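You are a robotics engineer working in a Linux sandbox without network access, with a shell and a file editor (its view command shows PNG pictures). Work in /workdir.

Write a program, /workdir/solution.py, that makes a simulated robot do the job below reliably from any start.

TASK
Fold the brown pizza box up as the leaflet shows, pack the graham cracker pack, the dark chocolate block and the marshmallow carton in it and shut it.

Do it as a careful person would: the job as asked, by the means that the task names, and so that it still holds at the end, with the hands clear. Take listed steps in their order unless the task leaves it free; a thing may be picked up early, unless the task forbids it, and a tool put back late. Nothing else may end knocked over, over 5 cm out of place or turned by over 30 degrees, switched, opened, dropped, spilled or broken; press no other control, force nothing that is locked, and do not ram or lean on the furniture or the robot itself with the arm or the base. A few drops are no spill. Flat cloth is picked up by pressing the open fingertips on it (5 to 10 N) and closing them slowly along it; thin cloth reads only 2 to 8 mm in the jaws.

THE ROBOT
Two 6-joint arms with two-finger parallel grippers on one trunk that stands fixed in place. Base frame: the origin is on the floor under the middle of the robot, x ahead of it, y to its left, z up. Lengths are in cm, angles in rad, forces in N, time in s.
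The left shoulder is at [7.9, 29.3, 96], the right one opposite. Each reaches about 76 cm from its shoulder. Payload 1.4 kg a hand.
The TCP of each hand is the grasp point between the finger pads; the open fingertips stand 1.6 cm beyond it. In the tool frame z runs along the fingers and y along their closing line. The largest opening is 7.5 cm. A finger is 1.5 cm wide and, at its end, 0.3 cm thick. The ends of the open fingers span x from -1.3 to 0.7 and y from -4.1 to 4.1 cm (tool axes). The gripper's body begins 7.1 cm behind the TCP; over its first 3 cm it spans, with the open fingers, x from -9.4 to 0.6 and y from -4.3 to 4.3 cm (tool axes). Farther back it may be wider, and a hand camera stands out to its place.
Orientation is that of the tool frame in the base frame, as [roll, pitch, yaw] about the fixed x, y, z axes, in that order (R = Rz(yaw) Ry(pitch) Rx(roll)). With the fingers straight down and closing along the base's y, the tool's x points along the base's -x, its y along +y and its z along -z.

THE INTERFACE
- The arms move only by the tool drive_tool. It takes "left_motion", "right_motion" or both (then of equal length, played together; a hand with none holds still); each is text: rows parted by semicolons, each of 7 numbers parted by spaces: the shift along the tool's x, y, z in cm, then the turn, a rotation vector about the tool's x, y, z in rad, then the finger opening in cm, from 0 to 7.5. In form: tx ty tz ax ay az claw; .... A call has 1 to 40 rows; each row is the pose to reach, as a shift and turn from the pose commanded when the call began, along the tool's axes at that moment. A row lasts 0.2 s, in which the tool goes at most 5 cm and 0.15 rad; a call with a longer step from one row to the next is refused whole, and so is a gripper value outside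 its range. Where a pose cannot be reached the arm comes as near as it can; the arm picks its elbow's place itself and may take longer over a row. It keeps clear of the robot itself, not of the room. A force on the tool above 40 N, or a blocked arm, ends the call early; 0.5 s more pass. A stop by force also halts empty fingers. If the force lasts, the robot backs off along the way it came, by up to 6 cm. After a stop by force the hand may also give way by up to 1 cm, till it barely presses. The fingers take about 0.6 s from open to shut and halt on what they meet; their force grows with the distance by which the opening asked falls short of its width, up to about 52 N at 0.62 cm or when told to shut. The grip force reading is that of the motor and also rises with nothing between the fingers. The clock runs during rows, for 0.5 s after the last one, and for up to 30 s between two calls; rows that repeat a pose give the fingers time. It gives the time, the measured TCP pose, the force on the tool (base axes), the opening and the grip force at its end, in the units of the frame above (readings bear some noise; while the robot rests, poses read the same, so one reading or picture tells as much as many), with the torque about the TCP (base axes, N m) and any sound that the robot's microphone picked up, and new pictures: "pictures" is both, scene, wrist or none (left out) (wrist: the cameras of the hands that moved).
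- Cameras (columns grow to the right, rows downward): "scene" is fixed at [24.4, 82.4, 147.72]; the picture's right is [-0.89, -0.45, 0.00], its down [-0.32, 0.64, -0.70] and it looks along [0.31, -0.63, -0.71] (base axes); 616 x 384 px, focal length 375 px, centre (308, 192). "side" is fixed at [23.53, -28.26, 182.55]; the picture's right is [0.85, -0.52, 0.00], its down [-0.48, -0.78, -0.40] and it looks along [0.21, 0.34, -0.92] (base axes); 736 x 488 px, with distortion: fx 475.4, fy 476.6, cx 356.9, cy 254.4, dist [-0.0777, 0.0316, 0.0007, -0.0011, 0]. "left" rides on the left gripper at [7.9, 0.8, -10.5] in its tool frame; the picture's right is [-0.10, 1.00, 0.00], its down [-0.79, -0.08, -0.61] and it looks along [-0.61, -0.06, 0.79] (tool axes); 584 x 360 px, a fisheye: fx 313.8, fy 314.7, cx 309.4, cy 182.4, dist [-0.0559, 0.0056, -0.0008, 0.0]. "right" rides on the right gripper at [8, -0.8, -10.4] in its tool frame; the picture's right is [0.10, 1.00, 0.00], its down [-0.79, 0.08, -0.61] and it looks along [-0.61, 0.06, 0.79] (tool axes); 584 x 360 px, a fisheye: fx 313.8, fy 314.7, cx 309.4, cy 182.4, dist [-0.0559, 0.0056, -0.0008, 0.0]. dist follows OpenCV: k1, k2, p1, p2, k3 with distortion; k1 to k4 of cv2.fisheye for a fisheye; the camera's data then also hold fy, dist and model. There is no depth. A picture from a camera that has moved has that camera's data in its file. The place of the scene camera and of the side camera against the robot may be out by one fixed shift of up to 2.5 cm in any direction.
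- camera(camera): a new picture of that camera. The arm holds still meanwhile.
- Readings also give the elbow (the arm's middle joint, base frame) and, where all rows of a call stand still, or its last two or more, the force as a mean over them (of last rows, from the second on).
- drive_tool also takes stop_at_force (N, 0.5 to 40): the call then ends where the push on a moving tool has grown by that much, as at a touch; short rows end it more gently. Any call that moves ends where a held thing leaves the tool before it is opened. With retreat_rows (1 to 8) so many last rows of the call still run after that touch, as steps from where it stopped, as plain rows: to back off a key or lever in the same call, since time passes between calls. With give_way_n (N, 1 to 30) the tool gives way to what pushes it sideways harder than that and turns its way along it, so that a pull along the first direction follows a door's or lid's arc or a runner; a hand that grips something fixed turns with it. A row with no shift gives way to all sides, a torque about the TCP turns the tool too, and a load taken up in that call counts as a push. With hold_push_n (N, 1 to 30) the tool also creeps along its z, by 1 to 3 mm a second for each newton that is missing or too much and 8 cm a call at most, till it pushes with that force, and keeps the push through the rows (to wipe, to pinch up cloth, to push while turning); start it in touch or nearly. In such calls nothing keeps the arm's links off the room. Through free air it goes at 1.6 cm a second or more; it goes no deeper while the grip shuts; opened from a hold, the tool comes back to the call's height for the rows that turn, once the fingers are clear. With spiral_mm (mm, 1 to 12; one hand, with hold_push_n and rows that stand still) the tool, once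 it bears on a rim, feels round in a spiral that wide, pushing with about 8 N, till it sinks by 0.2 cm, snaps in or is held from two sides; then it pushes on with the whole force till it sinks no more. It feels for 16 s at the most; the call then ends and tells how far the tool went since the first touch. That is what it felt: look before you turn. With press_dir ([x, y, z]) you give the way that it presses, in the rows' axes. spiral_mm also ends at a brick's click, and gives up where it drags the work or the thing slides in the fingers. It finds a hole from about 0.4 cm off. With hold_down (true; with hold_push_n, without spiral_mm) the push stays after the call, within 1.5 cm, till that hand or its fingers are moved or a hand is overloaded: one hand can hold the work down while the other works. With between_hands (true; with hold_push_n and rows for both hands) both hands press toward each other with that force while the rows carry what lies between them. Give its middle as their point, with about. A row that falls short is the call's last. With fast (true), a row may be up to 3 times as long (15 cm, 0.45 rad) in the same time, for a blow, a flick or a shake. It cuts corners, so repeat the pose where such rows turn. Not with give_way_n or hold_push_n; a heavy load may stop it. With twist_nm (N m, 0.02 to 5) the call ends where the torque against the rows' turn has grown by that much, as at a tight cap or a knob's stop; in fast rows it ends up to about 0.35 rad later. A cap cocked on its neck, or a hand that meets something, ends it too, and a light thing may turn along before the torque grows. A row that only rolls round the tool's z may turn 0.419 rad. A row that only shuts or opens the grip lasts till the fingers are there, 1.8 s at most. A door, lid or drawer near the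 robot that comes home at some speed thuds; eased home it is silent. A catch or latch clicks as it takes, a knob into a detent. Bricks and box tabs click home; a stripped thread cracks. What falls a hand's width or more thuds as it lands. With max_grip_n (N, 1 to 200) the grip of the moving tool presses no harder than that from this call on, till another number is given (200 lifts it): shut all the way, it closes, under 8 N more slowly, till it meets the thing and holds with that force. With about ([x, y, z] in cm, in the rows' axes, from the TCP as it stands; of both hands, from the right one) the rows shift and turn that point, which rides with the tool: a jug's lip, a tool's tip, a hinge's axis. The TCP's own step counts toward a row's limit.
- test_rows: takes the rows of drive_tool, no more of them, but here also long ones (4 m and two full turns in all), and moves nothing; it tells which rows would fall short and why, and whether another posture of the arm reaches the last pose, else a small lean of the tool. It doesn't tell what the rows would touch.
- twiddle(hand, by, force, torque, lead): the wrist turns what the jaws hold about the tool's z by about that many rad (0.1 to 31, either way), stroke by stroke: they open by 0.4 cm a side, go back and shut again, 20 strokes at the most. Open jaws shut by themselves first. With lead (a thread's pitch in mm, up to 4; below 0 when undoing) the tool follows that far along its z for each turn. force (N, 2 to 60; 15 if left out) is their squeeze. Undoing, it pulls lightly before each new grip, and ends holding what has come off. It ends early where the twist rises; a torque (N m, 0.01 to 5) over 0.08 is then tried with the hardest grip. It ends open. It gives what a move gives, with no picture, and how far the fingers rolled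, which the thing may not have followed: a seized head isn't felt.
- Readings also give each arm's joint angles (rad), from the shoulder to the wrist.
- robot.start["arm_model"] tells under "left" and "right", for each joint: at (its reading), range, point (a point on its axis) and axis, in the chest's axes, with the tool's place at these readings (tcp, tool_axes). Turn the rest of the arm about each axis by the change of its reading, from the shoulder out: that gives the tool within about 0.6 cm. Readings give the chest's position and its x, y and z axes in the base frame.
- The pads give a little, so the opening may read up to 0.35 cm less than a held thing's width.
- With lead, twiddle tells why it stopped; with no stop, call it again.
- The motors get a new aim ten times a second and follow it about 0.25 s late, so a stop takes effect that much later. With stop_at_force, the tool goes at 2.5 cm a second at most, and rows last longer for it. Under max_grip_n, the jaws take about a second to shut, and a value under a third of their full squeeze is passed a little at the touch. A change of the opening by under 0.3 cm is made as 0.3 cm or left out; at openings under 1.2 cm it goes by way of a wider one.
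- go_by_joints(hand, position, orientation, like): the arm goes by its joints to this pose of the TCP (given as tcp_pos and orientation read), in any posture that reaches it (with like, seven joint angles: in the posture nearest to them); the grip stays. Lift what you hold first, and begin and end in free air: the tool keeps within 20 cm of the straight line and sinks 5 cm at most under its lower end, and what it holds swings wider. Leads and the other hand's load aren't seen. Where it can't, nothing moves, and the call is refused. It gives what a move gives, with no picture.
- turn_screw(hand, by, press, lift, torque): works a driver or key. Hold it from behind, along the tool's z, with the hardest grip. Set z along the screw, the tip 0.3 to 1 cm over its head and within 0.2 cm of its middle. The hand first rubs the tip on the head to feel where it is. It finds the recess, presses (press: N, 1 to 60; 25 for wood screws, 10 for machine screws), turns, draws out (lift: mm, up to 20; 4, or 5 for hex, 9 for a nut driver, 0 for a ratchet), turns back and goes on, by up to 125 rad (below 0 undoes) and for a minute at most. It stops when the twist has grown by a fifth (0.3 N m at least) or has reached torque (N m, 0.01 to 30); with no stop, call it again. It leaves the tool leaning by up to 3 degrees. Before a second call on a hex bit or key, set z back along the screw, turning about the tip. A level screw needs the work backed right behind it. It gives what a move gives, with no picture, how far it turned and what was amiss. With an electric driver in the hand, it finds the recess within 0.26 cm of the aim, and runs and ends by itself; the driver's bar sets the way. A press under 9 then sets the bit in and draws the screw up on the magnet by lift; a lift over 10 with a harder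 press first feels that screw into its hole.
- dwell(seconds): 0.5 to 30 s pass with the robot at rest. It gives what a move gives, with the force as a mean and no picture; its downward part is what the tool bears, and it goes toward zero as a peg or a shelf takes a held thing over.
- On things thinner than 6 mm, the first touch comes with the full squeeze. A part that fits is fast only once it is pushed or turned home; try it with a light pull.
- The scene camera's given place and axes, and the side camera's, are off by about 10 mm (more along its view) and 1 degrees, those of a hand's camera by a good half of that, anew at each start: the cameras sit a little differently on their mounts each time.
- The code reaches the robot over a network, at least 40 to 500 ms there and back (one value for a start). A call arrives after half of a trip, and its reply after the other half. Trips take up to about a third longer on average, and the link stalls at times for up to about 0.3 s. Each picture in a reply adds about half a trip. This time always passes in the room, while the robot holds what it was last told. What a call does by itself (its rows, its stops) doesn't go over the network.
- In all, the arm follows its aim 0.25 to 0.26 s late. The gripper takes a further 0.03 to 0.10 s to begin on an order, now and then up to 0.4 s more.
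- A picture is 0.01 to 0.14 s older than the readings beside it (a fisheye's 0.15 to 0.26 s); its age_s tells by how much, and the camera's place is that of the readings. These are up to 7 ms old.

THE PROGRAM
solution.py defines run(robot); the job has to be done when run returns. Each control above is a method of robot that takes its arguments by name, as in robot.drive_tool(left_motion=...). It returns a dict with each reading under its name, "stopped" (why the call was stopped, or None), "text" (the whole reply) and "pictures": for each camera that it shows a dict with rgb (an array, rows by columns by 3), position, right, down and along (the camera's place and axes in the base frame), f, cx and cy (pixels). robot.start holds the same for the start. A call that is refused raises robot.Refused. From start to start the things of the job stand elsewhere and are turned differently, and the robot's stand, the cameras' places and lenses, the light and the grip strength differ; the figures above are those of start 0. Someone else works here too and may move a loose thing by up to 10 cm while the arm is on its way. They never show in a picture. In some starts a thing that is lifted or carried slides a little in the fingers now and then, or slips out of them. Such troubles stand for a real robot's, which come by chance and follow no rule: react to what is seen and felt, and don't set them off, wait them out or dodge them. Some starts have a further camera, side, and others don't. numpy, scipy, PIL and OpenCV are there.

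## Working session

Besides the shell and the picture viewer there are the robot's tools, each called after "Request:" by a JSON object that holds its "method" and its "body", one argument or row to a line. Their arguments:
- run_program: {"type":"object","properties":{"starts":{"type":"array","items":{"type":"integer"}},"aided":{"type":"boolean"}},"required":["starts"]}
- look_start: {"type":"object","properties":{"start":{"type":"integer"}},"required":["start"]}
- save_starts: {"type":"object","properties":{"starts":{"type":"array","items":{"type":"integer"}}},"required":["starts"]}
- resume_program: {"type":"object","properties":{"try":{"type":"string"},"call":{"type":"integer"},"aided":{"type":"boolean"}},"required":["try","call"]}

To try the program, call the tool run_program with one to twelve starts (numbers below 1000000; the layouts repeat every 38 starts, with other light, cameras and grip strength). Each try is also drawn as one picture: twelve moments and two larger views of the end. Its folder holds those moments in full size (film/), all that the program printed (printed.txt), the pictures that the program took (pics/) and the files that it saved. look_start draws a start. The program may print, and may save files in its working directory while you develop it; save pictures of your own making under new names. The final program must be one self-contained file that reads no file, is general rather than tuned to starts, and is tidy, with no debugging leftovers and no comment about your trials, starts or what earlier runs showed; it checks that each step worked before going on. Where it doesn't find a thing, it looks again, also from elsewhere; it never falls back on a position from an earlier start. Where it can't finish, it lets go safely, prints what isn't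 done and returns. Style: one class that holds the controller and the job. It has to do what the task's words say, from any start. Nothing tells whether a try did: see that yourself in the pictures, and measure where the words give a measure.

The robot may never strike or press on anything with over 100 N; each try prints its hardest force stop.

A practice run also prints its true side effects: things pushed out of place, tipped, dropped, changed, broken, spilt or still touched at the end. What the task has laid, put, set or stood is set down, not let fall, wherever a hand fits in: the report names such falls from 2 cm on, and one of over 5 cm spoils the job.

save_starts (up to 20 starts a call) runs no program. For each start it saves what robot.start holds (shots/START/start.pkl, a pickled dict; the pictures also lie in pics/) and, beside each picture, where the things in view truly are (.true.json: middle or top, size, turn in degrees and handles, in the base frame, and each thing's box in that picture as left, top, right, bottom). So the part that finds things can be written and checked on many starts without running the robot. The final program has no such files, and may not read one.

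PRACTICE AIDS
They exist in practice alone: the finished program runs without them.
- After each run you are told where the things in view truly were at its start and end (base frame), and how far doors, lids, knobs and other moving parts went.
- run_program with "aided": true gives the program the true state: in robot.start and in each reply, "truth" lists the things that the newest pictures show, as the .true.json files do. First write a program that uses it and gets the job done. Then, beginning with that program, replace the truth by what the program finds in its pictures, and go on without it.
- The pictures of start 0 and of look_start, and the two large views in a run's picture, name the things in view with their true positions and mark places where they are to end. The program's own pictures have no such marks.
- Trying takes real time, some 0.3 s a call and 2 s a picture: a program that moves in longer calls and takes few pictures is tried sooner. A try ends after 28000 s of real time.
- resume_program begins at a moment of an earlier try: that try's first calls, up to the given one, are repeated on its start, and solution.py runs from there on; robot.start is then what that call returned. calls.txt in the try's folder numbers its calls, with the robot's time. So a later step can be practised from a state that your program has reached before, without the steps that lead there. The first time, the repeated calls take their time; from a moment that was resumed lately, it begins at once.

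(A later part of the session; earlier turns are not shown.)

```bash
cd /workdir; cat src/a_head.py
```

```text
"""Folds a pizza box from its flat blank, packs three snacks in it and shuts it.

Lengths are in cm, forces in N, creases in degrees. The box's frame has its origin on the table under the
middle of the base, y toward the lid, x toward the far side and z up.
"""
import cv2
import numpy as np
from scipy.ndimage import map_coordinates
from scipy.spatial.transform import Rotation

# ---------------------------------------------------------------- the robot

HANDS = ('left', 'right')
OTHER = {'left': 'right', 'right': 'left'}
SIGN = {'left': -1, 'right': 1}
CHEST = np.array([6., 0, 96])
UPPER, FORE, WRIST, FLANGE = 26.4, (24.5, 6.0), 7.4, (4.4, 0.0, 16.63)
LOW = np.array([-2.58, -1.54, 0.035, -1.536, 0.035, -2.06])
HIGH = np.array([3.02, 2.06, 3.05, 1.536, 3.107, 2.06])
STIFF = np.array([80., 80, 80, 10, 10, 10])
FLEX = .1
MOST_LAG = 11.8
TOOL = np.array([[0., 0, 1], [0, 1, 0], [-1, 0, 0]])
TIP = np.array([-.05, 0, 1.6])
X, Y, Z = np.eye(3)
DOWN = np.diag([1., -1, -1])


def turn(axis, angle):
    """Rotation matrices about a coordinate axis."""
    c, s = np.cos(angle), np.sin(angle)
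    i, j = (axis + 1) % 3, (axis + 2) % 3
    R = np.zeros(np.shape(angle) + (3, 3))
    R[..., axis, axis] = 1
    R[..., i, i], R[..., j, j], R[..., j, i], R[..., i, j] = c, c, s, -s
    return R


def rotation(vector):
    vector = np.array(vector, float)
    return Rotation.from_rotvec(vector.reshape(-1, 3)).as_matrix().reshape(vector.shape + (3,))


def rotvec(R):
    return Rotation.from_matrix(np.reshape(R, (-1, 3, 3))).as_rotvec().reshape(np.shape(R)[:-1])


def apply(R, v):
    return (R @ np.asarray(v, float)[..., None])[..., 0]


def length(v):
    return np.linalg.norm(v, axis=-1)


def unit(v):
    return v / (length(v)[..., None] + 1e-12)


def grid(*values):
    """All combinations of the values, one flat array for each."""
    return [a.ravel().astype(float) for a in np.meshgrid(*values, indexing='ij')]


def leaning(lean, toward, camera):
    """Axes of a hand that points down, its camera at one bearing, and is then leaned toward another."""
    lean, toward, camera = np.radians(np.broadcast_arrays(lean, toward, camera))
    return turn(2, toward) @ turn(1, lean) @ turn(2, camera - toward) @ DOWN


def chain(hand, q):
    """TCP, tool axes, and each joint's origin and axis."""
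    s = SIGN[hand]
    R0 = turn(2, s * q[..., 0])
    R1 = R0 @ turn(1, q[..., 1])
    R2 = R1 @ turn(1, q[..., 2] - np.pi / 2)
    R3 = R2 @ turn(1, q[..., 3])
    R = R3 @ turn(2, s * (np.pi / 2 - q[..., 4])) @ turn(0, s * q[..., 5]) @ TOOL
    shoulder = CHEST - 30 * s * Y + 2 * R0[..., 0]
    elbow = shoulder + UPPER * R1[..., 2]
    wrist = elbow + FORE[0] * R2[..., 0] + FORE[1] * R2[..., 2]
    flange = wrist + WRIST * R3[..., 0]
    origins = np.stack([shoulder - 2 * R0[..., 0], shoulder, elbow, wrist, flange, flange], -2)
    axes = np.stack([s * R0[..., 2], R0[..., 1], R0[..., 1], R0[..., 1], -s * R3[..., 2], s * R[..., 2]], -2)
    return flange + apply(R, FLANGE), R, origins, axes


def inverse(hand, p, R):
    """Joint angles of a pose; beyond the reach, the elbow's angle falls far below its range."""
    s = SIGN[hand]
    w = p - apply(R, FLANGE) - CHEST + 30 * s * Y
    swing = np.arctan2(w[..., 1], w[..., 0])
    M = turn(2, -swing) @ R @ TOOL.T
    pitch = np.arctan2(-M[..., 2, 0], M[..., 0, 0])
    yaw = np.arcsin(np.clip(M[..., 1, 0], -1, 1))
    roll = np.arctan2(-M[..., 1, 2], M[..., 1, 1])
    out = np.hypot(w[..., 0], w[..., 1]) - 2 - WRIST * np.cos(pitch)
    up = w[..., 2] + WRIST * np.sin(pitch)
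    fore = np.hypot(*FORE)
    c = (out ** 2 + up ** 2 - UPPER ** 2 - fore ** 2) / (2 * UPPER * fore)
    bend = np.arccos(np.clip(c, -1, 1))
    shoulder = np.arctan2(out, up) - np.arctan2(fore * np.sin(bend), UPPER + fore * np.cos(bend))
    elbow = bend + np.arctan2(FORE[1], FORE[0])
    wrist = pitch - shoulder - elbow + np.pi / 2
    return np.stack([s * swing, shoulder, np.where(c < 1, elbow, -c), wrist, np.pi / 2 - s * yaw, s * roll], -1)


def slack(q):
    """How far the joints are from their ends; a nearly straight elbow counts as an end."""
    return np.minimum(np.minimum(q - LOW, HIGH - q).min(-1), .5 * (q[..., 2] - .45))


def finger_section(depth):
    """Least x, greatest x and thickness of a finger, so far behind its tip."""
    return -.8 - .78 * depth, .7 + 0 * depth, np.minimum(.3 + .23 * depth, 1.4)


def finger_balls():
    balls = []
    for depth, count in ((.3, 2), (1.2, 3), (2.4, 3), (3.8, 3), (5.4, 4), (7.2, 4)):
        low, high, thick = finger_section(depth)
        r = thick / 2 + .1
        balls += [(x, side * thick / 2, 1.6 - depth, r) for x in np.linspace(low + r, high - r, count) for side in (-1, 1)]
    return np.array(balls)


FINGERS = finger_balls()
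PALM = np.array([(x, y, -9, 2.3) for x in (-7.4, -4.4, -1.4) for y in (-2.3, 2.3)]
                + [(-4.4, 0, -13, 3.6), (3.5, 0, -13, 1.6), (8.7, 0, -12.2, 2.6)])
RADII = np.r_[FINGERS[:, 3], PALM[:, 3], [4.6] * 4, [4.3] * 7]
IS_FINGER = np.arange(len(RADII)) < len(FINGERS)
IS_ROOT = np.flatnonzero(FINGERS[:, 2] < -3)


def arm_balls(hand, q, gap):
    """Middles of the balls, with RADII, that wrap the fingers, the hand and the arm."""
    p, R, origins, axes = chain(hand, q)
    shoulder, elbow, wrist, flange = (origins[..., k, :] for k in range(1, 5))
    ahead = unit(wrist - elbow)
    fore = 25.2 * (ahead - .2 * np.cross(ahead, axes[..., 1, :]))
    links = [shoulder + t * (elbow - shoulder) for t in (.25, .5, .75, 1)] + [wrist - t * fore for t in (0, .2, .4, .6, .8)]
    links += [flange, flange - 5 * SIGN[hand] * axes[..., 4, :]]
    spread = np.r_[np.sign(FINGERS[:, 1]), np.zeros(len(PALM))][:, None] * Y / 2
    local = np.r_[FINGERS, PALM][:, :3] + np.asarray(gap, float)[..., None, None] * spread
    return np.concatenate([p[..., None, :] + local @ np.swapaxes(R, -1, -2), np.stack(links, -2)], -2)


def distance_to_block(points, block):
    middle, R, half = block
    d = np.abs((points - middle) @ R) - half
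    return length(np.maximum(d, 0)) + np.minimum(d.max(-1), 0)


TRUNK = [(np.array([0, 0, 87.]), np.eye(3), np.array([16, 45, 2.5])), (np.array([-6, 0, 100.]), np.eye(3), np.array([8, 8, 60.]))]

# ---------------------------------------------------------------- the blank

CARD = .3


def mirrored(outline, x=1, y=1):
    return (np.array(outline) * [x, y])[::x * y]


def rectangle(half_width, start, end):
    return np.array([(-half_width, start), (half_width, start), (half_width, end), (-half_width, end)])


SIDE = [(8.65, -8.82), (14.15, -8.82), (14.15, 8.82), (8.65, 8.82)]
EAR = [(8.95, 8.82), (14.0, 8.82), (14.0, 12.9), (13.1, 14.7), (8.95, 14.7)]
WING = [(8.17, 15.3), (9.3, 15.75), (10.9, 17.1), (12.2, 18.9), (12.95, 20.6), (12.95, 29.7), (8.17, 31.4)]
# name: parent, the way from its crease to its free edge, the crease's place along that way, outline; all lying flat
PANELS = {
    'base': (None, Y, 0, rectangle(8.65, -9.15, 9.15)),
    'near side': ('base', -X, 8.65, mirrored(SIDE, x=-1)),
    'far side': ('base', X, 8.65, mirrored(SIDE)),
    'near front ear': ('near side', -Y, 8.82, mirrored(EAR, -1, -1)),
    'far front ear': ('far side', -Y, 8.82, mirrored(EAR, y=-1)),
    'near back ear': ('near side', Y, 8.82, mirrored(EAR, x=-1)),
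    'far back ear': ('far side', Y, 8.82, mirrored(EAR)),
    'front wall': ('base', -Y, 9.15, rectangle(8.75, -14.66, -9.15)),
    'wall top': ('front wall', -Y, 14.66, rectangle(8.3, -15.34, -14.66)),
    'inner wall': ('wall top', -Y, 15.34, rectangle(8.25, -20.75, -15.34)),
    'back wall': ('base', Y, 9.16, rectangle(8.75, 9.16, 14.67)),
    'lid': ('back wall', Y, 14.67, rectangle(8.3, 14.67, 32)),
    'near wing': ('lid', -X, 8.17, mirrored(WING, x=-1)),
    'far wing': ('lid', X, 8.17, mirrored(WING)),
    'lid flap': ('lid', Y, 32, np.array([(-7.7, 32), (7.7, 32), (6.6, 36.8), (-6.6, 36.8)]))}


def panel_frames(folds):
    """For each panel, R and t that take a point of its middle plane, as it lay flat, to the box's frame."""
    frames = {}
    for name, (parent, out, crease, _) in PANELS.items():
        if parent is None:
            frames[name] = np.eye(3), CARD / 2 * Z
            continue
        R = rotation(np.cross(out, Z) * np.radians(folds[name]))
        Rp, tp = frames[parent]
        frames[name] = Rp @ R, tp + Rp @ (crease * (out - R @ out))
    return frames


def outside(outline, points):
    """How far points lie outside a convex outline; below zero within it."""
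    along = np.roll(outline, -1, 0) - outline
    normals = unit(np.c_[along[:, 1], -along[:, 0]])
    return (points[..., :2] @ normals.T - (outline * normals).sum(1)).max(-1)


def finger_rims(gap, finger, depth):
    """Points on the long edges of both fingers, or of the one on that side, from the middle of the tip."""
    low, high, thick = finger_section(depth)
    return np.concatenate([np.c_[x, side * (gap / 2 + y), 1.6 - depth] for x in (low, high) for y in (0 * thick, thick)
                           for side in ((finger,) if finger else (-1, 1))]) - TIP - finger * gap / 2 * Y


def just_touching(name, folds, tip, R, gap, away, finger=0):
    """Shifts fingertips along `away` to where the fingers (both, or the one on that side) just touch a panel."""
    rims = finger_rims(gap, finger, np.arange(0, 6, .12))
    Rp, tp = panel_frames(folds)[name]
    shifts = np.arange(4, -2, -.05)
    points = (tip + rims @ R.T + shifts[:, None, None] * away - tp) @ Rp
    hit = ((np.abs(points[..., 2]) < CARD / 2 + .03) & (outside(PANELS[name][3], points) < 0)).any(1)
    return tip + away * (shifts[hit.argmax()] if hit.any() else 0)


class Trouble(Exception):
    """A step that cannot be done as planned."""


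LIFT_GAP, EAR_GAP = 5., 4.
# how far from its edge the inner finger stands while a flap is squeezed, and how far the hand then rolls
SQUEEZES = {'near side': (6.7, 28), 'far side': (6.7, 28), 'inner wall': (5.6, 34), 'near wing': (6, 30), 'far wing': (6, 30), 'lid flap': (6, 30)}
PARKED = np.array([-.45, -.1, 1.75, 1.3, 1.57, -.45])


def pad(gap, finger):
    """The middle of the inner edge of one fingertip, in the tool's frame."""
    return TIP + (np.asarray(finger) * gap / 2)[..., None] * Y


def straddling(out, skew, roll, pitch, finger):
    """Axes of a hand with one finger on the side `out`: turned about the vertical, leaned outward, then toward its camera."""
    bearing = np.arctan2(out[1], out[0]) + np.radians(skew) + finger * np.pi / 2
    return turn(2, bearing) @ turn(0, finger * np.radians(roll)) @ turn(1, np.radians(pitch)) @ DOWN


def lowest(R, gap=0, finger=0):
    """How far the lowest corner of the shut fingertips, or of one finger, lies under their middle."""
    return -(finger_rims(gap, finger, np.zeros(1)) @ R[2]).min()


def poor_catch(R, out):
    """A cost for a finger's pad that would ride over a flat edge, or hang over it, rather than catch it."""
    rims = np.array([(x, 0, -depth) for depth in (0, 4.) for x in finger_section(depth)[:2]]) @ np.swapaxes(R, -1, -2)
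    lead, height = -(rims @ out), rims[..., 2]
    low = height[:, :2].argmin(1)
    rows = np.arange(len(R))
    lead, height = lead - lead[rows, low][:, None], height - height[rows, low][:, None]
    blunt = np.where(height[rows, 1 - low] > .08, lead[rows, 1 - low] - .3 * height[rows, 1 - low], 0)
    overhang = (lead[:, 2:] / np.maximum(height[:, 2:], .1)).max(1)
    return (10 * np.maximum(blunt, 0)) ** 2 + (np.maximum(overhang, 0) / .2) ** 2



def overhang(R, way):
    """How far a finger's long edges lean that way, for each cm of height."""
    edges = np.array([(0, 0, -1), (-.78, 0, -1)]) @ np.swapaxes(R, -1, -2)
    return (edges @ way / np.maximum(edges[..., 2], .1)).max(-1)
```

```bash
cd /workdir; cat src/c_rig.py
```

```text
class BoxJob:
    def __init__(self, robot):
        self.robot = robot
        self.readings = dict(robot.start)
        self.calibration = {hand: np.zeros(18) for hand in HANDS}
        self.box = np.zeros(3)
        self.table = 74.
        self.folds = dict.fromkeys(PANELS, 0.)
        self.things = {}
        self.aim = {}
        self.gap = {hand: min(7.5, self.readings[hand + '_finger_gap']) for hand in HANDS}

    # ------------------------------------------------------------ frames and readings

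    def call(self, control, **arguments):
        try:
            reply = getattr(self.robot, control)(**arguments)
        except self.robot.Refused as refusal:
            raise Trouble(f'{control} was refused: {refusal}')
        self.readings.update(reply)
        return reply

    def joints(self, hand):
        return np.delete(self.readings[hand + '_joint angles'], 2)

    def bent(self, hand):
        """The joints' readings, with what the gears give under the load behind the motors."""
        q = self.joints(hand)
        return q - FLEX * (inverse(hand, *self.aim[hand]) - q) if hand in self.aim else q

    def read_pose(self, hand):
        R = Rotation.from_euler('xyz', self.readings[hand + '_orientation']).as_matrix()
        return np.array(self.readings[hand + '_tcp_pos']), R

    def box_frame(self):
        return np.r_[self.box[:2], self.table], turn(2, self.box[2])

    def mounting(self, hand):
        """R and t from the frame in which an arm is read to the room."""
        errors = self.calibration[hand]
        R = rotation(errors[9:12])
        return R, CHEST - R @ CHEST + errors[6:9]

    def tip(self, hand, at=TIP):
        """Where a point of the hand truly is, and the hand's axes, in the box's frame."""
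        p, R = chain(hand, self.bent(hand) + self.calibration[hand][:6])[:2]
        (Rm, tm), (origin, Rb) = self.mounting(hand), self.box_frame()
        return (Rm @ (p + R @ at) + tm - origin) @ Rb, Rb.T @ Rm @ R

    def joints_for(self, hand, tips, R, at=TIP):
        """The readings with which a point of the hand is at these places of the box's frame."""
        (Rm, tm), (origin, Rb) = self.mounting(hand), self.box_frame()
        p = ((tips - apply(R, at)) @ Rb.T + origin - tm) @ Rm
        return inverse(hand, p, Rm.T @ Rb @ R) - self.calibration[hand][:6]

    def yielding(self, hand, q, force, at=TIP):
        """How far the soft joints give way while a point of the hand pushes with a force."""
        p, R, origins, axes = chain(hand, q)
        levers = np.cross(axes, (p + apply(R, at))[..., None, :] - origins) / 100
        return apply(levers, apply(self.box_frame()[1], force)) * (1 + FLEX) / STIFF

    @staticmethod
    def bearable(hand, q, lead):
        """The share of a lead of the command over the joints that does not count as a blocked arm."""
        return np.minimum(1, MOST_LAG / (length(chain(hand, q + lead)[0] - chain(hand, q)[0]) + 1e-6))

    def leading(self, hand, q, lead):
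        return q + lead * self.bearable(hand, q, lead)[..., None]

    # ------------------------------------------------------------ planning

    def balls(self, hand, q, gap):
        Rm, tm = self.mounting(hand)
        return (arm_balls(hand, q + self.calibration[hand][:6], gap) @ Rm.T + tm).astype(np.float32)

    def panel_blocks(self, folds):
        origin, Rb = self.box_frame()
        blocks = {}
        for name, (R, t) in panel_frames(folds).items():
            low, high = PANELS[name][3].min(0), PANELS[name][3].max(0)
            middle = R @ np.r_[(low + high) / 2, 0] + t
            if middle[2] > .6:
                blocks[name] = origin + Rb @ middle, Rb @ R, np.r_[high - low, CARD] / 2
        return blocks

    def room(self, balls, folds=None, touching=()):
        """Free space around an arm, less what it should keep; the fingers may touch the table and what is named."""
        above = balls[..., 2] - RADII - self.table - .5
        least = np.minimum(above[..., ~IS_FINGER].min(-1), 2 * above[..., IS_ROOT].min(-1))
        for block in TRUNK:
            least = np.minimum(least, (distance_to_block(balls, block) - RADII)[..., :-11].min(-1) - 1)
            least = np.minimum(least, (distance_to_block(balls[..., -7:, :], block) - RADII[-7:]).min(-1))
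        for name, block in {**self.things, **self.panel_blocks(folds or self.folds)}.items():
            free = distance_to_block(balls, block) - RADII - np.where(IS_FINGER, -.5, .5)
            least = np.minimum(least, (free[..., ~IS_FINGER] if name in touching else free).min(-1))
        return least

    @staticmethod
    def apart(a, b):
        """Free space between the balls of two arms, less what they should keep."""
        squares = (a * a).sum(-1)[..., :, None] + (b * b).sum(-1)[..., None, :] - 2 * a @ np.swapaxes(b, -1, -2)
        keep = RADII + np.where(IS_FINGER, .4, 1)
        return (np.sqrt(np.maximum(squares, 0)) - keep[:, None] - keep).min((-1, -2))

    def postures(self, hand, tips, R, gap, cost=0., states=(None,), touching=(), force=(0, 0, 0), at=TIP, best=60):
        """Ranks ways to hold the hand (first axis) on a path (second axis); gives their numbers, costs and balls."""
        q = self.joints_for(hand, np.asarray(tips, float), R if R.ndim == 4 else R[:, None], at)
        lead = self.yielding(hand, q, force, at)
        share = self.bearable(hand, q, lead)
        margin = np.minimum(slack(q), slack(q + lead * share[..., None])).min(1)
        cost = cost + 25 * (1 - share.min(1)) ** 2 + 4 * np.maximum(0, 1 - margin / .2) ** 2 + np.where(margin < .03, 1e3, 0)
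        kept = np.argsort(cost)[:500]
        kept = kept[cost[kept] < 1e3]
        balls = self.balls(hand, q[kept], gap)
        free = np.min([self.room(balls, folds, touching).min(1) for folds in states], 0)
        cost = cost[kept] + self.tightness(free, 2)
        order = np.argsort(cost)
        order = np.r_[order[:best // 2], order[best // 2::6]][:best]
        return kept[order], cost[order], balls[order]

    @staticmethod
    def tightness(free, ample):
        return 4 * np.maximum(0, 1 - free / ample) ** 2 + np.where(free < 0, 20, 0)

    def best_pair(self, first, second):
        """The cheapest two postures of two arms that keep clear of each other."""
        if not len(first[0]) or not len(second[0]):
            return np.inf, None, None
        costs = np.array([cost + second[1] + self.tightness(self.apart(balls[None], second[2][:, -1:]).min(1), 3)
                          for cost, balls in zip(*first[1:])])
        i, j = np.unravel_index(costs.argmin(), costs.shape)
        return costs[i, j], first[0][i], second[0][j]

    def route(self, hand, goal, gap):
        """Joint angles that lead through free air to the goal, or None."""
        start, other = self.joints(hand), OTHER[hand]
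        still = self.balls(other, self.joints(other), self.gap[other])

        def free(q):
            balls = self.balls(hand, q, gap)
            return np.minimum(np.minimum(self.room(balls), self.apart(balls, still)), balls[..., 0, 2] - self.table - 1)

        def line(a, b):
            return np.linspace(a, b, 2 + int(np.abs(b - a).max() / .06))[1:]

        def passes(path):
            near = np.minimum(ends[0] + 4 * length(path - start), ends[1] + 4 * length(path - goal))
            return (free(path) > np.minimum(2, near) - .3).all()

        ends = free(np.array([start, goal]))
        if ends[1] < -.5:
            return None
        if passes(line(start, goal)):
            return line(start, goal)
        chance = np.random.default_rng(0)
        for spread in (.15, .3, .6):
            vias = start + chance.random((300, 1)) * (goal - start) + chance.normal(0, spread, (300, 6))
            vias = vias[(slack(vias) > .05) & (free(vias) > 3)]
            for via in vias[np.argsort(length(vias - start) + length(vias - goal))][:60]:
                path = np.r_[line(start, via), line(via, goal)]
                if passes(path):
                    return path
        return None

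    # ------------------------------------------------------------ moving

    def take_bearing(self, hand):
        """Makes the pose that the arm is commanded to known, by commanding one."""
        p, R = self.read_pose(hand)
        self.call('go_by_joints', hand=hand, position=[float(v) for v in p + .5 * Z], like=self.readings[hand + '_joint angles'],
                  orientation=self.readings[hand + '_orientation'])
        self.aim[hand] = p + .5 * Z, R

    def drive(self, hand, q, gaps, speed, **options):
        """Commands the poses of these joint angles, one after the other, at about `speed` cm a row."""
        (p0, R0), gap0, rows = self.aim.get(hand) or self.read_pose(hand), self.gap[hand], []
        for p, R, gap in zip(*chain(hand, q)[:2], np.broadcast_to(gaps, len(q))):
            swing = rotvec(R0.T @ R)
            count = int(max(length(p - p0) / speed, length(swing) / min(.14, speed / 15), min(4, abs(gap - gap0) / speed / 1.5))) + 1
            rows += [(p0 + t * (p - p0), R0 @ rotation(t * swing), gap and gap0 + t * (gap - gap0)) for t in np.arange(1, count + 1) / count]
            p0, R0, gap0 = p, R, gap
        for first in range(0, len(rows), 40):
            part = rows[first:first + 40]
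            known = hand in self.aim
            p0, R0 = self.aim.pop(hand, None) or self.read_pose(hand)
            text = '; '.join(' '.join(f'{v:.4f}' for v in (*(p - p0) @ R0, *rotvec(R0.T @ R), gap)) for p, R, gap in part)
            reply = self.call('drive_tool', **{hand + '_motion': text}, **options)
            self.gap[hand] = part[-1][2]
            if reply['stopped'] or 'out of reach' in reply['text']:
                raise Trouble(f'the {hand} arm stopped: {reply["stopped"] or "out of reach"}')
            if known:
                self.aim[hand] = part[-1][:2]

    def move(self, hand, tips, R, gap, force=(0, 0, 0), at=TIP, speed=3., **options):
        """Takes a point of the hand through places of the box's frame, pushing there with a force."""
        q = self.joints_for(hand, np.atleast_2d(np.array(tips, float)), R, at)
        if slack(q).min() < -.05:
            raise Trouble(f'the {hand} arm cannot reach')
        self.drive(hand, np.clip(self.leading(hand, q, self.yielding(hand, q, force, at)), LOW, HIGH), gap, speed, **options)

    def shove(self, hand, tips, R, gap, at, forces, frames, limits, speed=.8):
        """Pushes through places one at a time, learning from each miss what more force it takes, in turning frames."""
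        learnt = np.zeros(3)
        for tip, axes, force, frame, limit in zip(tips, np.broadcast_to(R, (len(tips), 3, 3)), forces, frames, np.array(limits)):
            for _ in range(3):
                learnt = np.clip(learnt, -limit, limit)
                self.move(hand, tip, axes, gap, force + frame @ learnt, at, speed)
                self.talk and self.rep(hand, '%s %s' % (tip.round(1), (force + frame @ learnt).round(1)), at)
                give = self.yielding(hand, self.joints(hand), np.eye(3), at)
                miss = tip - self.tip(hand, at)[0]
                learnt = learnt + .8 * np.linalg.solve(100 / (1 + FLEX) * (give * STIFF) @ give.T, miss) @ frame
                if miss @ frame[:, 2] < 1.2:
                    break
        return force + frame @ np.clip(learnt, -limit, limit)

    def travel(self, hand, goal, gap):
        """Goes through free air to these joint angles; the other arm makes way if it has to."""
        if hand not in self.aim:
            self.take_bearing(hand)
        path = self.route(hand, goal, max(gap, self.gap[hand]))
        if path is None and length(self.joints(OTHER[hand]) - PARKED) > .2 and length(goal - PARKED) > .01:
            self.park(OTHER[hand])
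            path = self.route(hand, goal, max(gap, self.gap[hand]))
        if path is None:
            raise Trouble(f'no free way for the {hand} arm')
        self.drive(hand, path[(len(path) - 1) % 2::2], gap, 4.8)

    def park(self, hand):
        if length(self.joints(hand) - PARKED) > .2:
            self.travel(hand, PARKED, self.gap[hand])
```

```bash
cd /workdir; cat src/e_fold.py
```

```text
    # ------------------------------------------------------------ folding

    def hover(self, hand, tip, R, gap, at=TIP):
        self.travel(hand, self.joints_for(hand, np.array(tip, float), R, at), gap)

    def holds(self, hand, spots, states):
        """Ways to press a flat panel down at one of these spots."""
        spot, lean, toward, camera = grid(range(len(spots)), (12, 25, 35, 45, 52), range(0, 360, 20), range(0, 360, 30))
        spots = np.array(spots, float)[spot.astype(int)]
        tips = np.c_[spots[:, :2], np.full(len(spots), CARD)]
        R = leaning(lean, toward, camera)
        path = np.stack([tips + 8 * Z, tips + 4 * Z, tips], 1)
        return tips, R, self.postures(hand, path, R, 0, spots[:, 2] + (lean / 45) ** 2, states, force=np.outer([0, 0, -27], Z))

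    def hold_down(self, hand, tip, R, force=20):
        tip = tip + lowest(R) * Z
        self.park(OTHER[hand])
        self.hover(hand, tip + 8 * Z, R, 0)
        self.move(hand, [tip + Z, tip - .4 * Z], R, 0, speed=2)
        tip[:2] = self.tip(hand)[0][:2]
        self.move(hand, [tip] * 2, R, 0, np.outer([.2, 1], -force * Z), speed=1.5)

    def withdraw(self, hand, height=9):
        tip, R = self.tip(hand)
        self.move(hand, [tip + .8 * Z, np.r_[tip[:2], max(height, tip[2] + 2)]], R, self.gap[hand])

    def plan_start(self, name, places):
        """Chooses the hand and posture for squeezing a flat flap off the table; gives the cost and the choice."""
        _, out, crease, outline = PANELS[name]
        span, most = SQUEEZES[name]
        place, skew, pitch, finger = grid(places, range(-20, 21, 10), range(-15, 36, 5), (1, -1))
        R = np.stack([straddling(out, skew, roll, pitch, finger) for roll in (2.5, 2.5, 2 - most)], 1)
        pivot = ((outline @ out[:2]).max() - span) * out + place[:, None] * np.cross(Z, out) + CARD * Z
        path = np.stack([pivot + 7 * Z, pivot, pivot], 1)
        cost = poor_catch(R[:, 0], out) + (pitch / 20) ** 2 + (skew / 12) ** 2 + ((place - places[0]) / 8) ** 2
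        options = []
        for hand in HANDS:
            numbers, costs, _ = self.postures(hand, path, R, span + .8, cost, force=np.outer([0, -28, -28], Z), at=pad(span, -finger)[:, None], best=2)
            options += [(cost, hand, pivot[i], skew[i], pitch[i], finger[i]) for i, cost in zip(numbers[:1], costs)]
        return min(options, key=lambda option: option[0], default=(np.inf,))

    def start_flap(self, name, places):
        """One finger presses beside the crease, the other squeezes the flap's edge, and the hand rolls it up."""
        cost, hand, pivot, skew, pitch, finger = self.plan_start(name, places)
        print(name, 'start %.1f' % cost, hand, pivot, skew, pitch, finger)
        out = PANELS[name][1]
        span, most = SQUEEZES[name]
        wide = span + .8
        R = straddling(out, skew, 2.4, pitch, finger)
        inner = pad(wide, -finger)
        pivot = pivot + lowest(R, wide, -finger) * Z
        self.park(OTHER[hand])
        self.hover(hand, pivot + 7 * Z, R, wide, inner)
        self.move(hand, [pivot + Z, pivot - .3 * Z], R, wide, at=inner, speed=2)
        pivot[:2] = self.tip(hand, inner)[0][:2]
        rep = lambda tag, gap: self.rep(hand, tag + ' %.1f' % np.degrees(np.arcsin(-finger * self.tip(hand)[1][2, 1])), pad(gap, -finger))
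        rep('land', wide)
        self.press(hand, pivot, [R] * 2, wide, wide, finger, np.outer([-5, -25], Z), [-1, -5])
        self.press(hand, pivot, [R] * 4, 0, span, finger, -27 * Z, -5, max_grip_n=13)
        gap = self.readings[hand + '_finger_gap'] + .2
        rep('shut', gap)
        pivot[:2] = self.tip(hand, pad(gap, -finger))[0][:2]
        rolls = np.array([0, 0, 0, 0, .07, .2, .45, .75, 1, .85, .7]) * most
        axes = rotation(np.outer(np.radians(rolls), np.cross(out, Z))) @ R
        self.press(hand, pivot, axes[:9], 0, gap, finger, (-28 * Z - np.outer(np.minimum(rolls / 4, 5), out))[:9], [-4, -3, -2, -1, 0, 1.5, 2.5, 3, 3, 2, .5][:9])
        rep('top', gap)
        self.press(hand, pivot, axes[9:], 0, gap, finger, (-28 * Z - np.outer(np.minimum(rolls / 4, 5), out))[9:], [2, .5])
        self.press(hand, pivot, axes[[-1] * 3], wide, wide, finger, np.outer([-25, -20, 0], Z), 0, max_grip_n=200)
        self.move(hand, [pivot + Z, pivot + 7 * Z], axes[-1], wide, at=inner)
        self.rep(hand, 'left')

    def press(self, hand, pivot, R, order, gap, finger, force, lift, **options):
        """Presses with one fingertip, at the pivot, while the other, the outer one, lifts."""
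        inner, outer = pad(gap, -finger), pad(gap, finger)
        q = self.joints_for(hand, pivot, np.array(R), inner)
        lifting = self.yielding(hand, q, np.outer(lift, Z), outer)
        lead = self.yielding(hand, q, force, inner)
        self.drive(hand, np.clip(q + lead * self.bearable(hand, q, lead + lifting)[:, None] + lifting, LOW, HIGH), order, .8, **options)

    @staticmethod
    def gripping(name, angles, place, pitch, finger):
        """Fingertip places and axes (second axis) of hands (first axis) that pinch a flap of the flat blank at these angles."""
        _, out, crease, outline = PANELS[name]
        radius = (outline @ out[:2]).max() - crease - 2.2
        swings = rotation(np.outer(np.radians(angles) - np.pi / 2, np.cross(out, Z)))
        hinge = crease * out + np.multiply.outer(place, np.cross(Z, out)) + CARD / 2 * Z
        return hinge[..., None, :] + radius * swings[..., 2], swings @ straddling(out, 0, 0, pitch, finger)[..., None, :, :]

    def bendings(self, hand, name, places, fingers=(1, -1)):
        """Ways to bend a flap over in the fingers: costs, and place, pitch, finger and the angle reached."""
        place, pitch, finger = grid(places, range(-45, 46, 5), fingers)
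        ways = []
        for top, penalty in ((141, 0), (130, 2.5), (115, 5)):
            tips, R = self.gripping(name, [80, 105, top], place, pitch, finger)
            numbers, costs, _ = self.postures(hand, tips, R, CARD, (pitch / 45) ** 2 + ((place - places[0]) / 8) ** 2, touching=PANELS, best=2)
            ways += [(cost + penalty, place[i], pitch[i], finger[i], top) for i, cost in zip(numbers[:1], costs)]
        return min(ways, default=(np.inf,))

    def plan_flap(self, name, place, spots):
        """Chooses the hands and postures for raising a flap that has been started; gives the cost and the choice."""
        _, out, crease, outline = PANELS[name]
        width = (outline @ out[:2]).max() - crease
        hinge = crease * out + place * np.cross(Z, out) + CARD / 2 * Z
        tips = hinge + np.array([(width + 1.2, 8), (width + 1.2, 0), (.8 * width, 2.3), (.6, width - 2.2)]) @ [out, Z]
        forces = np.outer([0, -5, -6, -6], out)
        skew, roll, pitch = grid(range(-20, 21, 10), (-5, 3, 12, 20), range(-20, 46, 5))
        options = []
        for hand in HANDS:
            places, axes, holding = self.holds(OTHER[hand], spots, [{**self.folds, name: 80}])
            for finger in (1, -1):
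                bend = self.bendings(hand, name, [place], [finger])
                if bend[0] > 30:
                    continue
                R = straddling(out, skew, roll, pitch, finger)
                cost = bend[0] + poor_catch(R, out) + (pitch / 30) ** 2 + (skew / 20) ** 2 + ((roll - 14) / 12) ** 2
                path = np.stack([R, R, R, np.broadcast_to(straddling(out, 0, 10, bend[2], finger), R.shape)], 1)
                total, i, j = self.best_pair(self.postures(hand, tips, path, LIFT_GAP, cost, touching=[name], force=forces, at=pad(LIFT_GAP, finger)), holding)
                if i is not None:
                    options.append((total, hand, R[i], bend[1:], places[j], axes[j], (skew[i], roll[i], pitch[i])))
        return min(options, key=lambda option: option[0], default=(np.inf,))

    def raise_flap(self, name, place, spots):
        """Lifts a started flap by its edge while the other hand holds its parent down, pinches it and bends it over."""
        cost, hand, R, bend, spot, axes, info = self.plan_flap(name, place, spots)
        print(name, 'cost %.1f' % cost, hand, np.array(bend), np.array(info), spot, -axes[:, 2], axes[:, 0])
        _, out, crease, outline = PANELS[name]
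        width, finger, first = (outline @ out[:2]).max() - crease, bend[2], self.folds[name]
        hinge = crease * out + place * np.cross(Z, out) + CARD / 2 * Z
        (grip,), (gripping,) = self.gripping(name, [80], *bend[:3])
        at = pad(LIFT_GAP, finger)
        angles = np.r_[first, np.arange(first + 9, 66, 12), 74]
        frames = rotation(np.outer(np.radians(angles), np.cross(out, Z))) @ np.array([out, np.cross(Z, out), Z]).T
        turned = R @ rotation(np.outer(np.interp(angles, [30, 74], [0, 1]), rotvec(R.T @ gripping)))
        bites = np.interp(angles, [first, first + 55], [min(1.7, width * np.sin(np.radians(first)) + .2), 1.7])
        tips = [just_touching(name, {**self.folds, name: angle}, hinge + width * frame[:, 0] + (lowest(A, LIFT_GAP, finger) * (1 - angle / 90) - bite) * Z,
                              A, LIFT_GAP, out, finger) for angle, frame, A, bite in zip(angles, frames, turned, bites)]
        self.hold_down(OTHER[hand], spot, axes, 27)
        self.hover(hand, tips[0] + 1.2 * out + 8 * Z, R, LIFT_GAP, at)
        self.move(hand, tips[0] + 1.2 * out + Z, R, LIFT_GAP, at=at)
        self.move(hand, [tips[0] + 1.2 * out, tips[0], tips[0]], R, LIFT_GAP, [0 * Z, -1 * out, Z - 4 * out], at, .8)
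        self.rep(hand, 'edge', at)
        forces = apply(frames, np.c_[np.interp(angles, [25, 80], [-4.5, -1]), 0 * angles, np.interp(angles, [10, 50], [3, 4.5])])
        force = self.shove(hand, tips[1:], turned[1:], LIFT_GAP, at, forces[1:], frames[1:], [(3 * (angle > 40), 2, 3.5) for angle in angles[1:]])
        gaps = np.array([3.4, 1.8, .4, .4])
        self.move(hand, [tips[-1], grip, grip, grip], gripping, gaps * (gaps > 1), np.outer([1, .8, .4, 0], force), pad(gaps, finger), 1, max_grip_n=45)
        self.rep(hand, 'pinched')
        self.withdraw(OTHER[hand])
        self.park(OTHER[hand])
        self.bend(hand, name, *bend)

    def bend(self, hand, name, place, pitch, finger, top):
        """Bends a pinched flap far over, holds it there for the crease to set, and eases it back."""
        angles = np.r_[np.linspace(88, top, 6), np.linspace(top, 86, 6)[1:]]
        tips, R = self.gripping(name, angles, place, pitch, finger)
        self.move(hand, tips[:6], R[:6], 0, speed=1.2)
        self.call('dwell', seconds=28)
        self.rep(hand, 'held')
        self.move(hand, tips[6:], R[6:], 0, speed=.8)
        self.leave_wall(hand, tips[-1], R[-1])
        self.rep(hand, 'done')

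    def wall_grips(self, hand, wall, places):
        """Ways to take a raised side by its faces, at one of these places along it."""
        _, out, crease, _ = PANELS[wall]
        place, pitch, finger = grid(range(len(places)), range(-40, 46, 5), (1, -1))
        R = straddling(out, 0, 2, pitch, finger)
        tips = (crease + .1) * out + np.array(places)[place.astype(int), None] * Y + 3 * Z
        return tips, R, self.postures(hand, np.stack([tips + 7 * Z, tips], 1), R, 3.5, (pitch / 45) ** 2 + .3 * place, touching=PANELS, force=-12 * Z)

    def take_wall(self, hand, wall, tip, R, press):
        out = PANELS[wall][1]
        self.park(OTHER[hand])
        self.hover(hand, tip + .4 * out + 7 * Z, R, 4.5)
        self.move(hand, tip + .4 * out, R, 4.5)
        self.move(hand, [tip] * 4, R, 0, max_grip_n=40)
        self.rep(hand, 'gripped')
        if press:
            self.move(hand, self.tip(hand)[0], R, 0, -press * Z)

    def leave_wall(self, hand, tip, R):
        self.move(hand, [tip, tip, tip], R, [.8, 2, 4.5], speed=.4, max_grip_n=200)
        self.move(hand, tip + 7 * Z, R, 4.5)

    def shift_box(self, wall, goal):
        """Takes a raised wall by its faces and slides the box to another place."""
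        _, out, crease, _ = PANELS[wall]
        along = np.cross(Z, out)
        start, (origin, Rb) = self.box.copy(), self.box_frame()
        spin = turn(2, goal[2] - start[2])
        shift = np.r_[goal[:2] - start[:2], 0] @ Rb
        place, tilt, flip = grid((-4, 0, 4), range(-40, 41, 10), (90, -90))
        bearing = np.degrees(np.arctan2(out[1], out[0]))
        R = leaning(tilt, bearing + 90, bearing + flip)
        tips = crease * out + place[:, None] * along + 3 * Z
        path = np.stack([tips + 7 * Z, tips, tips @ spin.T + shift, tips @ spin.T + shift + 7 * Z], 1)
        axes = np.stack([R, R, spin @ R, spin @ R], 1)
        options = []
        for hand in HANDS:
            numbers, costs, _ = self.postures(hand, path, axes, 3, (tilt / 40) ** 2 + (place / 8) ** 2, [dict.fromkeys(PANELS, 0.)])
            options += [(cost, hand, i) for i, cost in zip(numbers[:1], costs)]
        cost, hand, i = min(options)
        print('shift', cost, hand, tilt[i], flip[i], place[i])
        self.park(OTHER[hand])
        self.hover(hand, path[i, 0] + .6 * out, R[i], 4.5)
        self.move(hand, [tips[i] + .6 * out], R[i], 4.5)
        self.move(hand, [tips[i]] * 4, R[i], 0, max_grip_n=20)
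        self.rep(hand, 'gripped')
        share = np.linspace(0, 1, 5)
        spins = turn(2, share * (goal[2] - start[2]))
        self.move(hand, apply(spins, tips[i]) + share[:, None] * shift + .2 * Z, spins @ R[i], 0, speed=1.5)
        self.rep(hand, 'moved')
        self.box = np.array(goal, float)
        self.move(hand, [tips[i], tips[i] + .6 * out, path[i, 0] + .6 * out], R[i], [2, 4.5, 4.5], max_grip_n=200)
        self.rep(hand, 'left')
```

```bash
cd /workdir; cat src/f_ears.py src/g_front.py dev/aid.py dev/cam.py dev/mont.py
```

```text
    def ear_path(self, name, R, finger):
        """Places and pushes for the outer fingertip to sweep an ear round, low down, and back onto its wall."""
        side, ahead, crease, _ = PANELS[name]
        out = PANELS[side][1]
        tips, pushes = [], []
        for angle in (0, 25, 50, 75, 100, 125, 148, 166):
            folds = {**self.folds, side: 88, name: angle}
            Rp, tp = panel_frames(folds)[name]
            tip = Rp @ (10.3 * out + (crease + np.interp(angle, [20, 90, 160], [5.1, 4.3, 4])) * ahead) + tp
            tip[2] = 1.4 + lowest(R, EAR_GAP, finger)
            push = unit(Rp[:, 2] * [1, 1, 0])
            tips.append(just_touching(name, folds, tip, R, EAR_GAP, -push, finger))
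            pushes.append(1.1 * push)
        return np.array(tips), np.array(pushes)

    def plan_ear(self, name):
        side, ahead, crease, _ = PANELS[name]
        out = PANELS[side][1]
        skew, roll, pitch, finger = grid((-20, -10, 0, 10, 20), (0, 5, 10), range(-20, 41, 5), (1, -1))
        R = straddling(out, skew, roll, pitch, finger)
        middles = np.array([(9.5, 14, 9), (9.5, 14, 1.5), (7, 14, 1.5), (2.3, 10, 1.5), (5.5, 5, 1.5), (2.3, 10, 9)]) @ [out, ahead, Z]
        cost = (pitch / 35) ** 2 + (skew / 12) ** 2 + ((roll - 5) / 10) ** 2 + (np.maximum(overhang(R, -ahead), 0) / .12) ** 2
        options = []
        for hand in HANDS:
            places, axes, holding = self.wall_grips(OTHER[hand], side, -ahead[1] * np.array([5, 3.5]))
            total, i, j = self.best_pair(self.postures(hand, middles, R, EAR_GAP, cost, touching=[name, side]), holding)
            if i is not None:
                options.append((total, hand, R[i], finger[i], places[j], axes[j], (skew[i], roll[i], pitch[i])))
        return min(options, key=lambda option: option[0], default=(np.inf,))

    def fold_ear(self, name):
        """Sweeps an ear round with one finger, while the other hand holds the base."""
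        cost, hand, R, finger, spot, axes, info = self.plan_ear(name)
        print(name, 'cost %.1f' % cost, hand, finger, np.array(info), spot, -axes[:, 2], axes[:, 0])
        side = PANELS[name][0]
        out = PANELS[side][1]
        tips, pushes = self.ear_path(name, R, finger)
        at = pad(EAR_GAP, finger)
        entry = tips[0] + 1.3 * out
        self.take_wall(OTHER[hand], side, spot, axes, 10)
        self.hover(hand, entry + 8 * Z, R, EAR_GAP, at)
        self.move(hand, entry, R, EAR_GAP, at=at)
        self.move(hand, tips, R, EAR_GAP, pushes, at, 1)
        self.rep(hand, str(tips[-1].round(1)), at)
        self.move(hand, tips[:2:-1], R, EAR_GAP, pushes[:2:-1] * np.c_[[.7, .5, .2, 0, 0]], at, .7)
        self.move(hand, tips[3] + 8 * Z, R, EAR_GAP, at=at)
        self.leave_wall(OTHER[hand], spot, axes)
        self.rep(hand, 'done')

    def plan_front(self):
        skew, pitch, finger = grid((-10, 0, 10), range(-15, 31, 5), (1, -1))
        R = np.stack([straddling(-Y, skew, roll, pitch, finger) for roll in (25, 25, 35, 38, 42, 0, 0)], 1)
        tips = np.array([(-22.5, 8), (-22.5, .6), (-15, 8), (-6.5, 8.5), (-7.3, 4), (-8.8, 2.4), (-8.8, 9)]) @ [Y, Z]
        cost = (pitch / 12) ** 2 + (skew / 6) ** 2 + poor_catch(R[:, 0], -Y)
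        spots = [(0, 3, 0), (-3, 3, .1), (3, 3, .1), (0, 5, .5)]
        options = []
        for hand in HANDS:
            places, axes, holding = self.holds(OTHER[hand], spots, [self.folds])
            total, i, j = self.best_pair(self.postures(hand, tips, R, 3, cost, touching=PANELS), holding)
            if i is not None:
                options.append((total, hand, skew[i], pitch[i], finger[i], places[j], axes[j]))
        return min(options, key=lambda option: option[0], default=(np.inf,))

    def roll_front(self):
        """Wedges under the inner wall, rolls it with the front wall over the ears and pinches the two together."""
        cost, hand, skew, pitch, finger, spot, axes = self.plan_front()
        print('front cost %.1f' % cost, hand, skew, pitch, finger, spot, -axes[:, 2], axes[:, 0])

        def way(angle):
            return -np.cos(np.radians(angle)) * Y + np.sin(np.radians(angle)) * Z

        def leaned(roll):
            return straddling(-Y, skew, roll, pitch, finger)

        R, at = leaned(25), pad(LIFT_GAP, finger)
        self.hold_down(OTHER[hand], spot, axes, 28)
        start = -22 * Y + lowest(R, LIFT_GAP, finger) * Z
        self.hover(hand, start + 8 * Z, R, LIFT_GAP, at)
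        edge = start + 1.7 * Y
        self.move(hand, [start + Z, start - .3 * Z, edge - .2 * Z, edge], R, LIFT_GAP, [0 * Z, 0 * Z, 1 * Y, 4 * Y], at, 1.2)
        self.rep(hand, 'edge', at)
        tips, frames, forces, rolls = [], [], [], []
        for wall, bend, radius, roll, force in ((3, 13, 5.2, 32, (-4, 1.5)), (8, 22, 4.8, 40, (-3, 2)), (15, 32, 4.3, 40, (-2.5, 2)), (25, 40, 4, 40, (-2, 2)),
                                                (40, 42, 4, 38, (-1.5, 2)), (55, 42, 4, 38, (-1, 2)), (72, 42, 4, 38, (-1, 2.5)), (88, 45, 4, 38, (-1, 3.5)),
                                                (90, 62, 4, 38, (-1, 5)), (90, 78, 4, 38, (0, 5.5))):
            tips.append(-9.15 * Y + .15 * Z + 5.7 * way(wall) + radius * way(wall + bend) - .15 * way(wall + bend + 90))
            frames.append(np.array([way(wall + bend), X, way(wall + bend + 90)]).T)
            forces.append(frames[-1] @ [force[0], 0, force[1]])
            rolls.append(leaned(roll))
        self.shove(hand, tips, np.array(rolls), LIFT_GAP, at, forces, frames, [(2.5 * (k > 0), 1, 3) for k in range(len(tips))])
        self.move(hand, [tips[-1]] * 3, rolls[-1], [3.4, 1.7, 0], forces[-1], pad(np.array([3.4, 1.7, 0]), finger), 1)
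        self.rep(hand, 'closed')
        self.shot()
        apex = -8.85 * Y + 5.7 * Z
        for bend, force in ((90, (2, -5)), (105, (3, -4)), (120, (4, -4)), (135, (4, -4)), (150, (4, -4)), (165, (4, -4)), (176, (4, -4))):
            inner = apex + .5 * Y + 3.5 * way(90 + bend)
            outer = apex - .45 * Y - 3.5 * Z
            roll = np.degrees(np.arctan2(*(inner - outer)[:0:-1]))
            self.move(hand, (inner + outer) / 2, leaned(roll), length(inner - outer), force[0] * Y + force[1] * Z, speed=.8, max_grip_n=40)
            self.rep(hand, '%d %d %s' % (bend, roll, ((inner + outer) / 2).round(1)))
        self.move(hand, [apex - 3.5 * Z] * 3, leaned(0), 0, 3 * Y - 5 * Z, speed=.8, max_grip_n=40)
        self.rep(hand, 'shut')
        self.shot()
        self.move(hand, [apex - 3.5 * Z, apex + 4 * Z], leaned(0), 4, speed=1.5, max_grip_n=200)
        self.withdraw(OTHER[hand])
        self.rep(hand, 'done')
import sys,pickle,re
from full import *
import full
np.set_printoptions(precision=2,suppress=True,linewidth=200)
from cam import project as project0
TN={n:'brown pizza box '+n.replace('near','left').replace('far','right').replace('wing','lid wing') for n in PANELS}
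AB={n:''.join(w[0] for w in n.split()) for n in PANELS}
class Aid(BoxJob):
    """start 37 with the stored calibration and the true state"""
    def __init__(s,robot,n0=0):
        s.nc=n0;sys.stdout=open('log.txt','w',buffering=1)
        s.talk=0;s.T={};s.n=0;s.fr=[]
        if 'left_tcp_pos' not in robot.start or 'right_tcp_pos' not in robot.start: robot.start.update(robot.dwell(seconds=.5));s.nc+=1
        BoxJob.__init__(s,robot)
        x=pickle.load(open('/workdir/dev/x37.pkl','rb'))
        for h in HANDS: s.calibration[h]=np.r_[x[h][:6],x[h][12:18],x[h][6:12]]
        s.call('camera',camera='side');s.call('camera',camera='scene');s.sync()
        s.things['leaflet']=(np.array([75,3,87.]),np.eye(3),np.array([10,22,13.]))
    def call(s,control,**a):
        r=BoxJob.call(s,control,**a);s.nc+=1
        for ln in r['text'].split('\n'):
            if not re.match(r'(time_s|(left|right)_(tcp|ori|wrist|moment|finger|gripper|joint|elbow)|chest|(left|right) joints allow|truth|taken|(left|right)_mean)',ln) and ln.strip(): print('   >>',ln[:300])
        for t in (r.get('truth') or []): s.T[t['name']]=t
        return r
    def sync(s):
        t=s.T['brown pizza box'];s.box=np.r_[t['centre'][:2],np.radians(t['yaw'])]
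        for n in PANELS:
            if TN[n] in s.T: s.folds[n]=s.T[TN[n]]['now']
        for n in('graham cracker pack','dark chocolate block','marshmallow carton'):
            if n in s.T: t=s.T[n];s.things[n]=(np.array(t['centre']),turn(2,np.radians(t['yaw'])),np.array(t['size'])/2)
    def state(s):
        t=s.T['brown pizza box']
        return '%.1f %.1f y%.0f t%.0f '%(*t['centre'][:2],t['yaw'],t['tilt'])+' '.join(f"{AB[n]}={s.T[TN[n]]['now']:.0f}" for n in PANELS if TN[n] in s.T and abs(s.T[TN[n]]['now'])>.5)
    def rep(s,h,tag='',at=TIP):
        print('#%d'%s.nc,h[0],tag,'at',s.tip(h,at)[0].round(1),'F',*np.round(s.readings[h+'_wrist_force']).astype(int),'g%.1f'%s.readings[h+'_finger_gap'],'|',s.state())
    def drive(s,h,q,*a,**k):
        try: BoxJob.drive(s,h,q,*a,**k)
        except Trouble: s.rep(h,'STOP');print('q left',q[-1]-s.joints(h));raise
    def shot(s,c='side',r=110,at=(0,0,4)):
        cam=s.call('camera',camera=c)['pictures'][c];s.n+=1
        if c in HANDS: cv2.imwrite('o%02d.png'%s.n,cam['rgb'][...,::-1]);return
        o,Rb=s.box_frame();u,v=project0(cam,o+Rb@np.array(at,float)).astype(int);im=np.pad(cam['rgb'],((200,200),(200,200),(0,0)))
        w=int(r*584/360);cv2.imwrite('o%02d.png'%s.n,cv2.resize(im[v+200-r:v+200+r,u+200-w:u+200+w],(584,360),interpolation=cv2.INTER_CUBIC)[...,::-1])

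class Fake:
    def __init__(s): s.start=pickle.load(open('/workdir/shots/37/start.pkl','rb'))
import json,pickle,glob,numpy as np,cv2
def project(cam,P):
    P=np.asarray(P,float)-np.asarray(cam['position'])
    x=P@np.asarray(cam['right']);y=P@np.asarray(cam['down']);z=P@np.asarray(cam['along'])
    f=cam['f'];fy=cam.get('fy',f);m=cam.get('model')
    if m=='fisheye':
        r=np.hypot(x,y)+1e-12;t=np.arctan2(r,z);k=cam['dist']
        td=t*(1+k[0]*t**2+k[1]*t**4+k[2]*t**6+k[3]*t**8)
        u=x/r*td;v=y/r*td
    else:
        u=x/z;v=y/z
        if m is not None:
            k1,k2,p1,p2,k3=cam['dist'];r2=u*u+v*v;g=1+k1*r2+k2*r2**2+k3*r2**3
            u,v=u*g+2*p1*u*v+p2*(r2+2*u*u),v*g+p1*(r2+2*v*v)+2*p2*u*v
    return np.stack([cam['cx']+f*u,cam['cy']+fy*v],-1)
def truth(s):
    T={}
    for f in glob.glob(f'shots/{s}/pics/*.true.json'):
        for t in json.load(open(f))['things']: T[t['name']]=t
    return T
def start(s): return pickle.load(open(f'shots/{s}/start.pkl','rb'))
def rectify(cam,c,a,xr,yr,res,z=74.3):
    X,Y=np.meshgrid(np.arange(xr[0],xr[1],res),np.arange(yr[0],yr[1],res),indexing='ij')
    P=np.stack([c[0]+np.cos(a)*X-np.sin(a)*Y,c[1]+np.sin(a)*X+np.cos(a)*Y,np.full_like(X,z)],-1)
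    uv=project(cam,P).astype(np.float32)
    return cv2.remap(cam['rgb'],uv[...,0],uv[...,1],cv2.INTER_CUBIC)
import sys
from PIL import Image, ImageDraw
def mont(files,cols,out,scale=1.0,labels=None):
    ims=[Image.open(f).convert('RGB') for f in files]
    w=int(max(i.width for i in ims)*scale);h=int(max(i.height for i in ims)*scale)
    rows=(len(ims)+cols-1)//cols
    M=Image.new('RGB',(w*cols,h*rows))
    for k,i in enumerate(ims):
        i=i.resize((int(i.width*scale),int(i.height*scale)),Image.LANCZOS)
        d=ImageDraw.Draw(i); d.text((3,3),labels[k] if labels else files[k][-28:],fill=(255,255,0))
        M.paste(i,((k%cols)*w,(k//cols)*h))
    M.save(out)
if __name__=='__main__':
    mont(sys.argv[4:],int(sys.argv[2]),sys.argv[1],float(sys.argv[3]))
```

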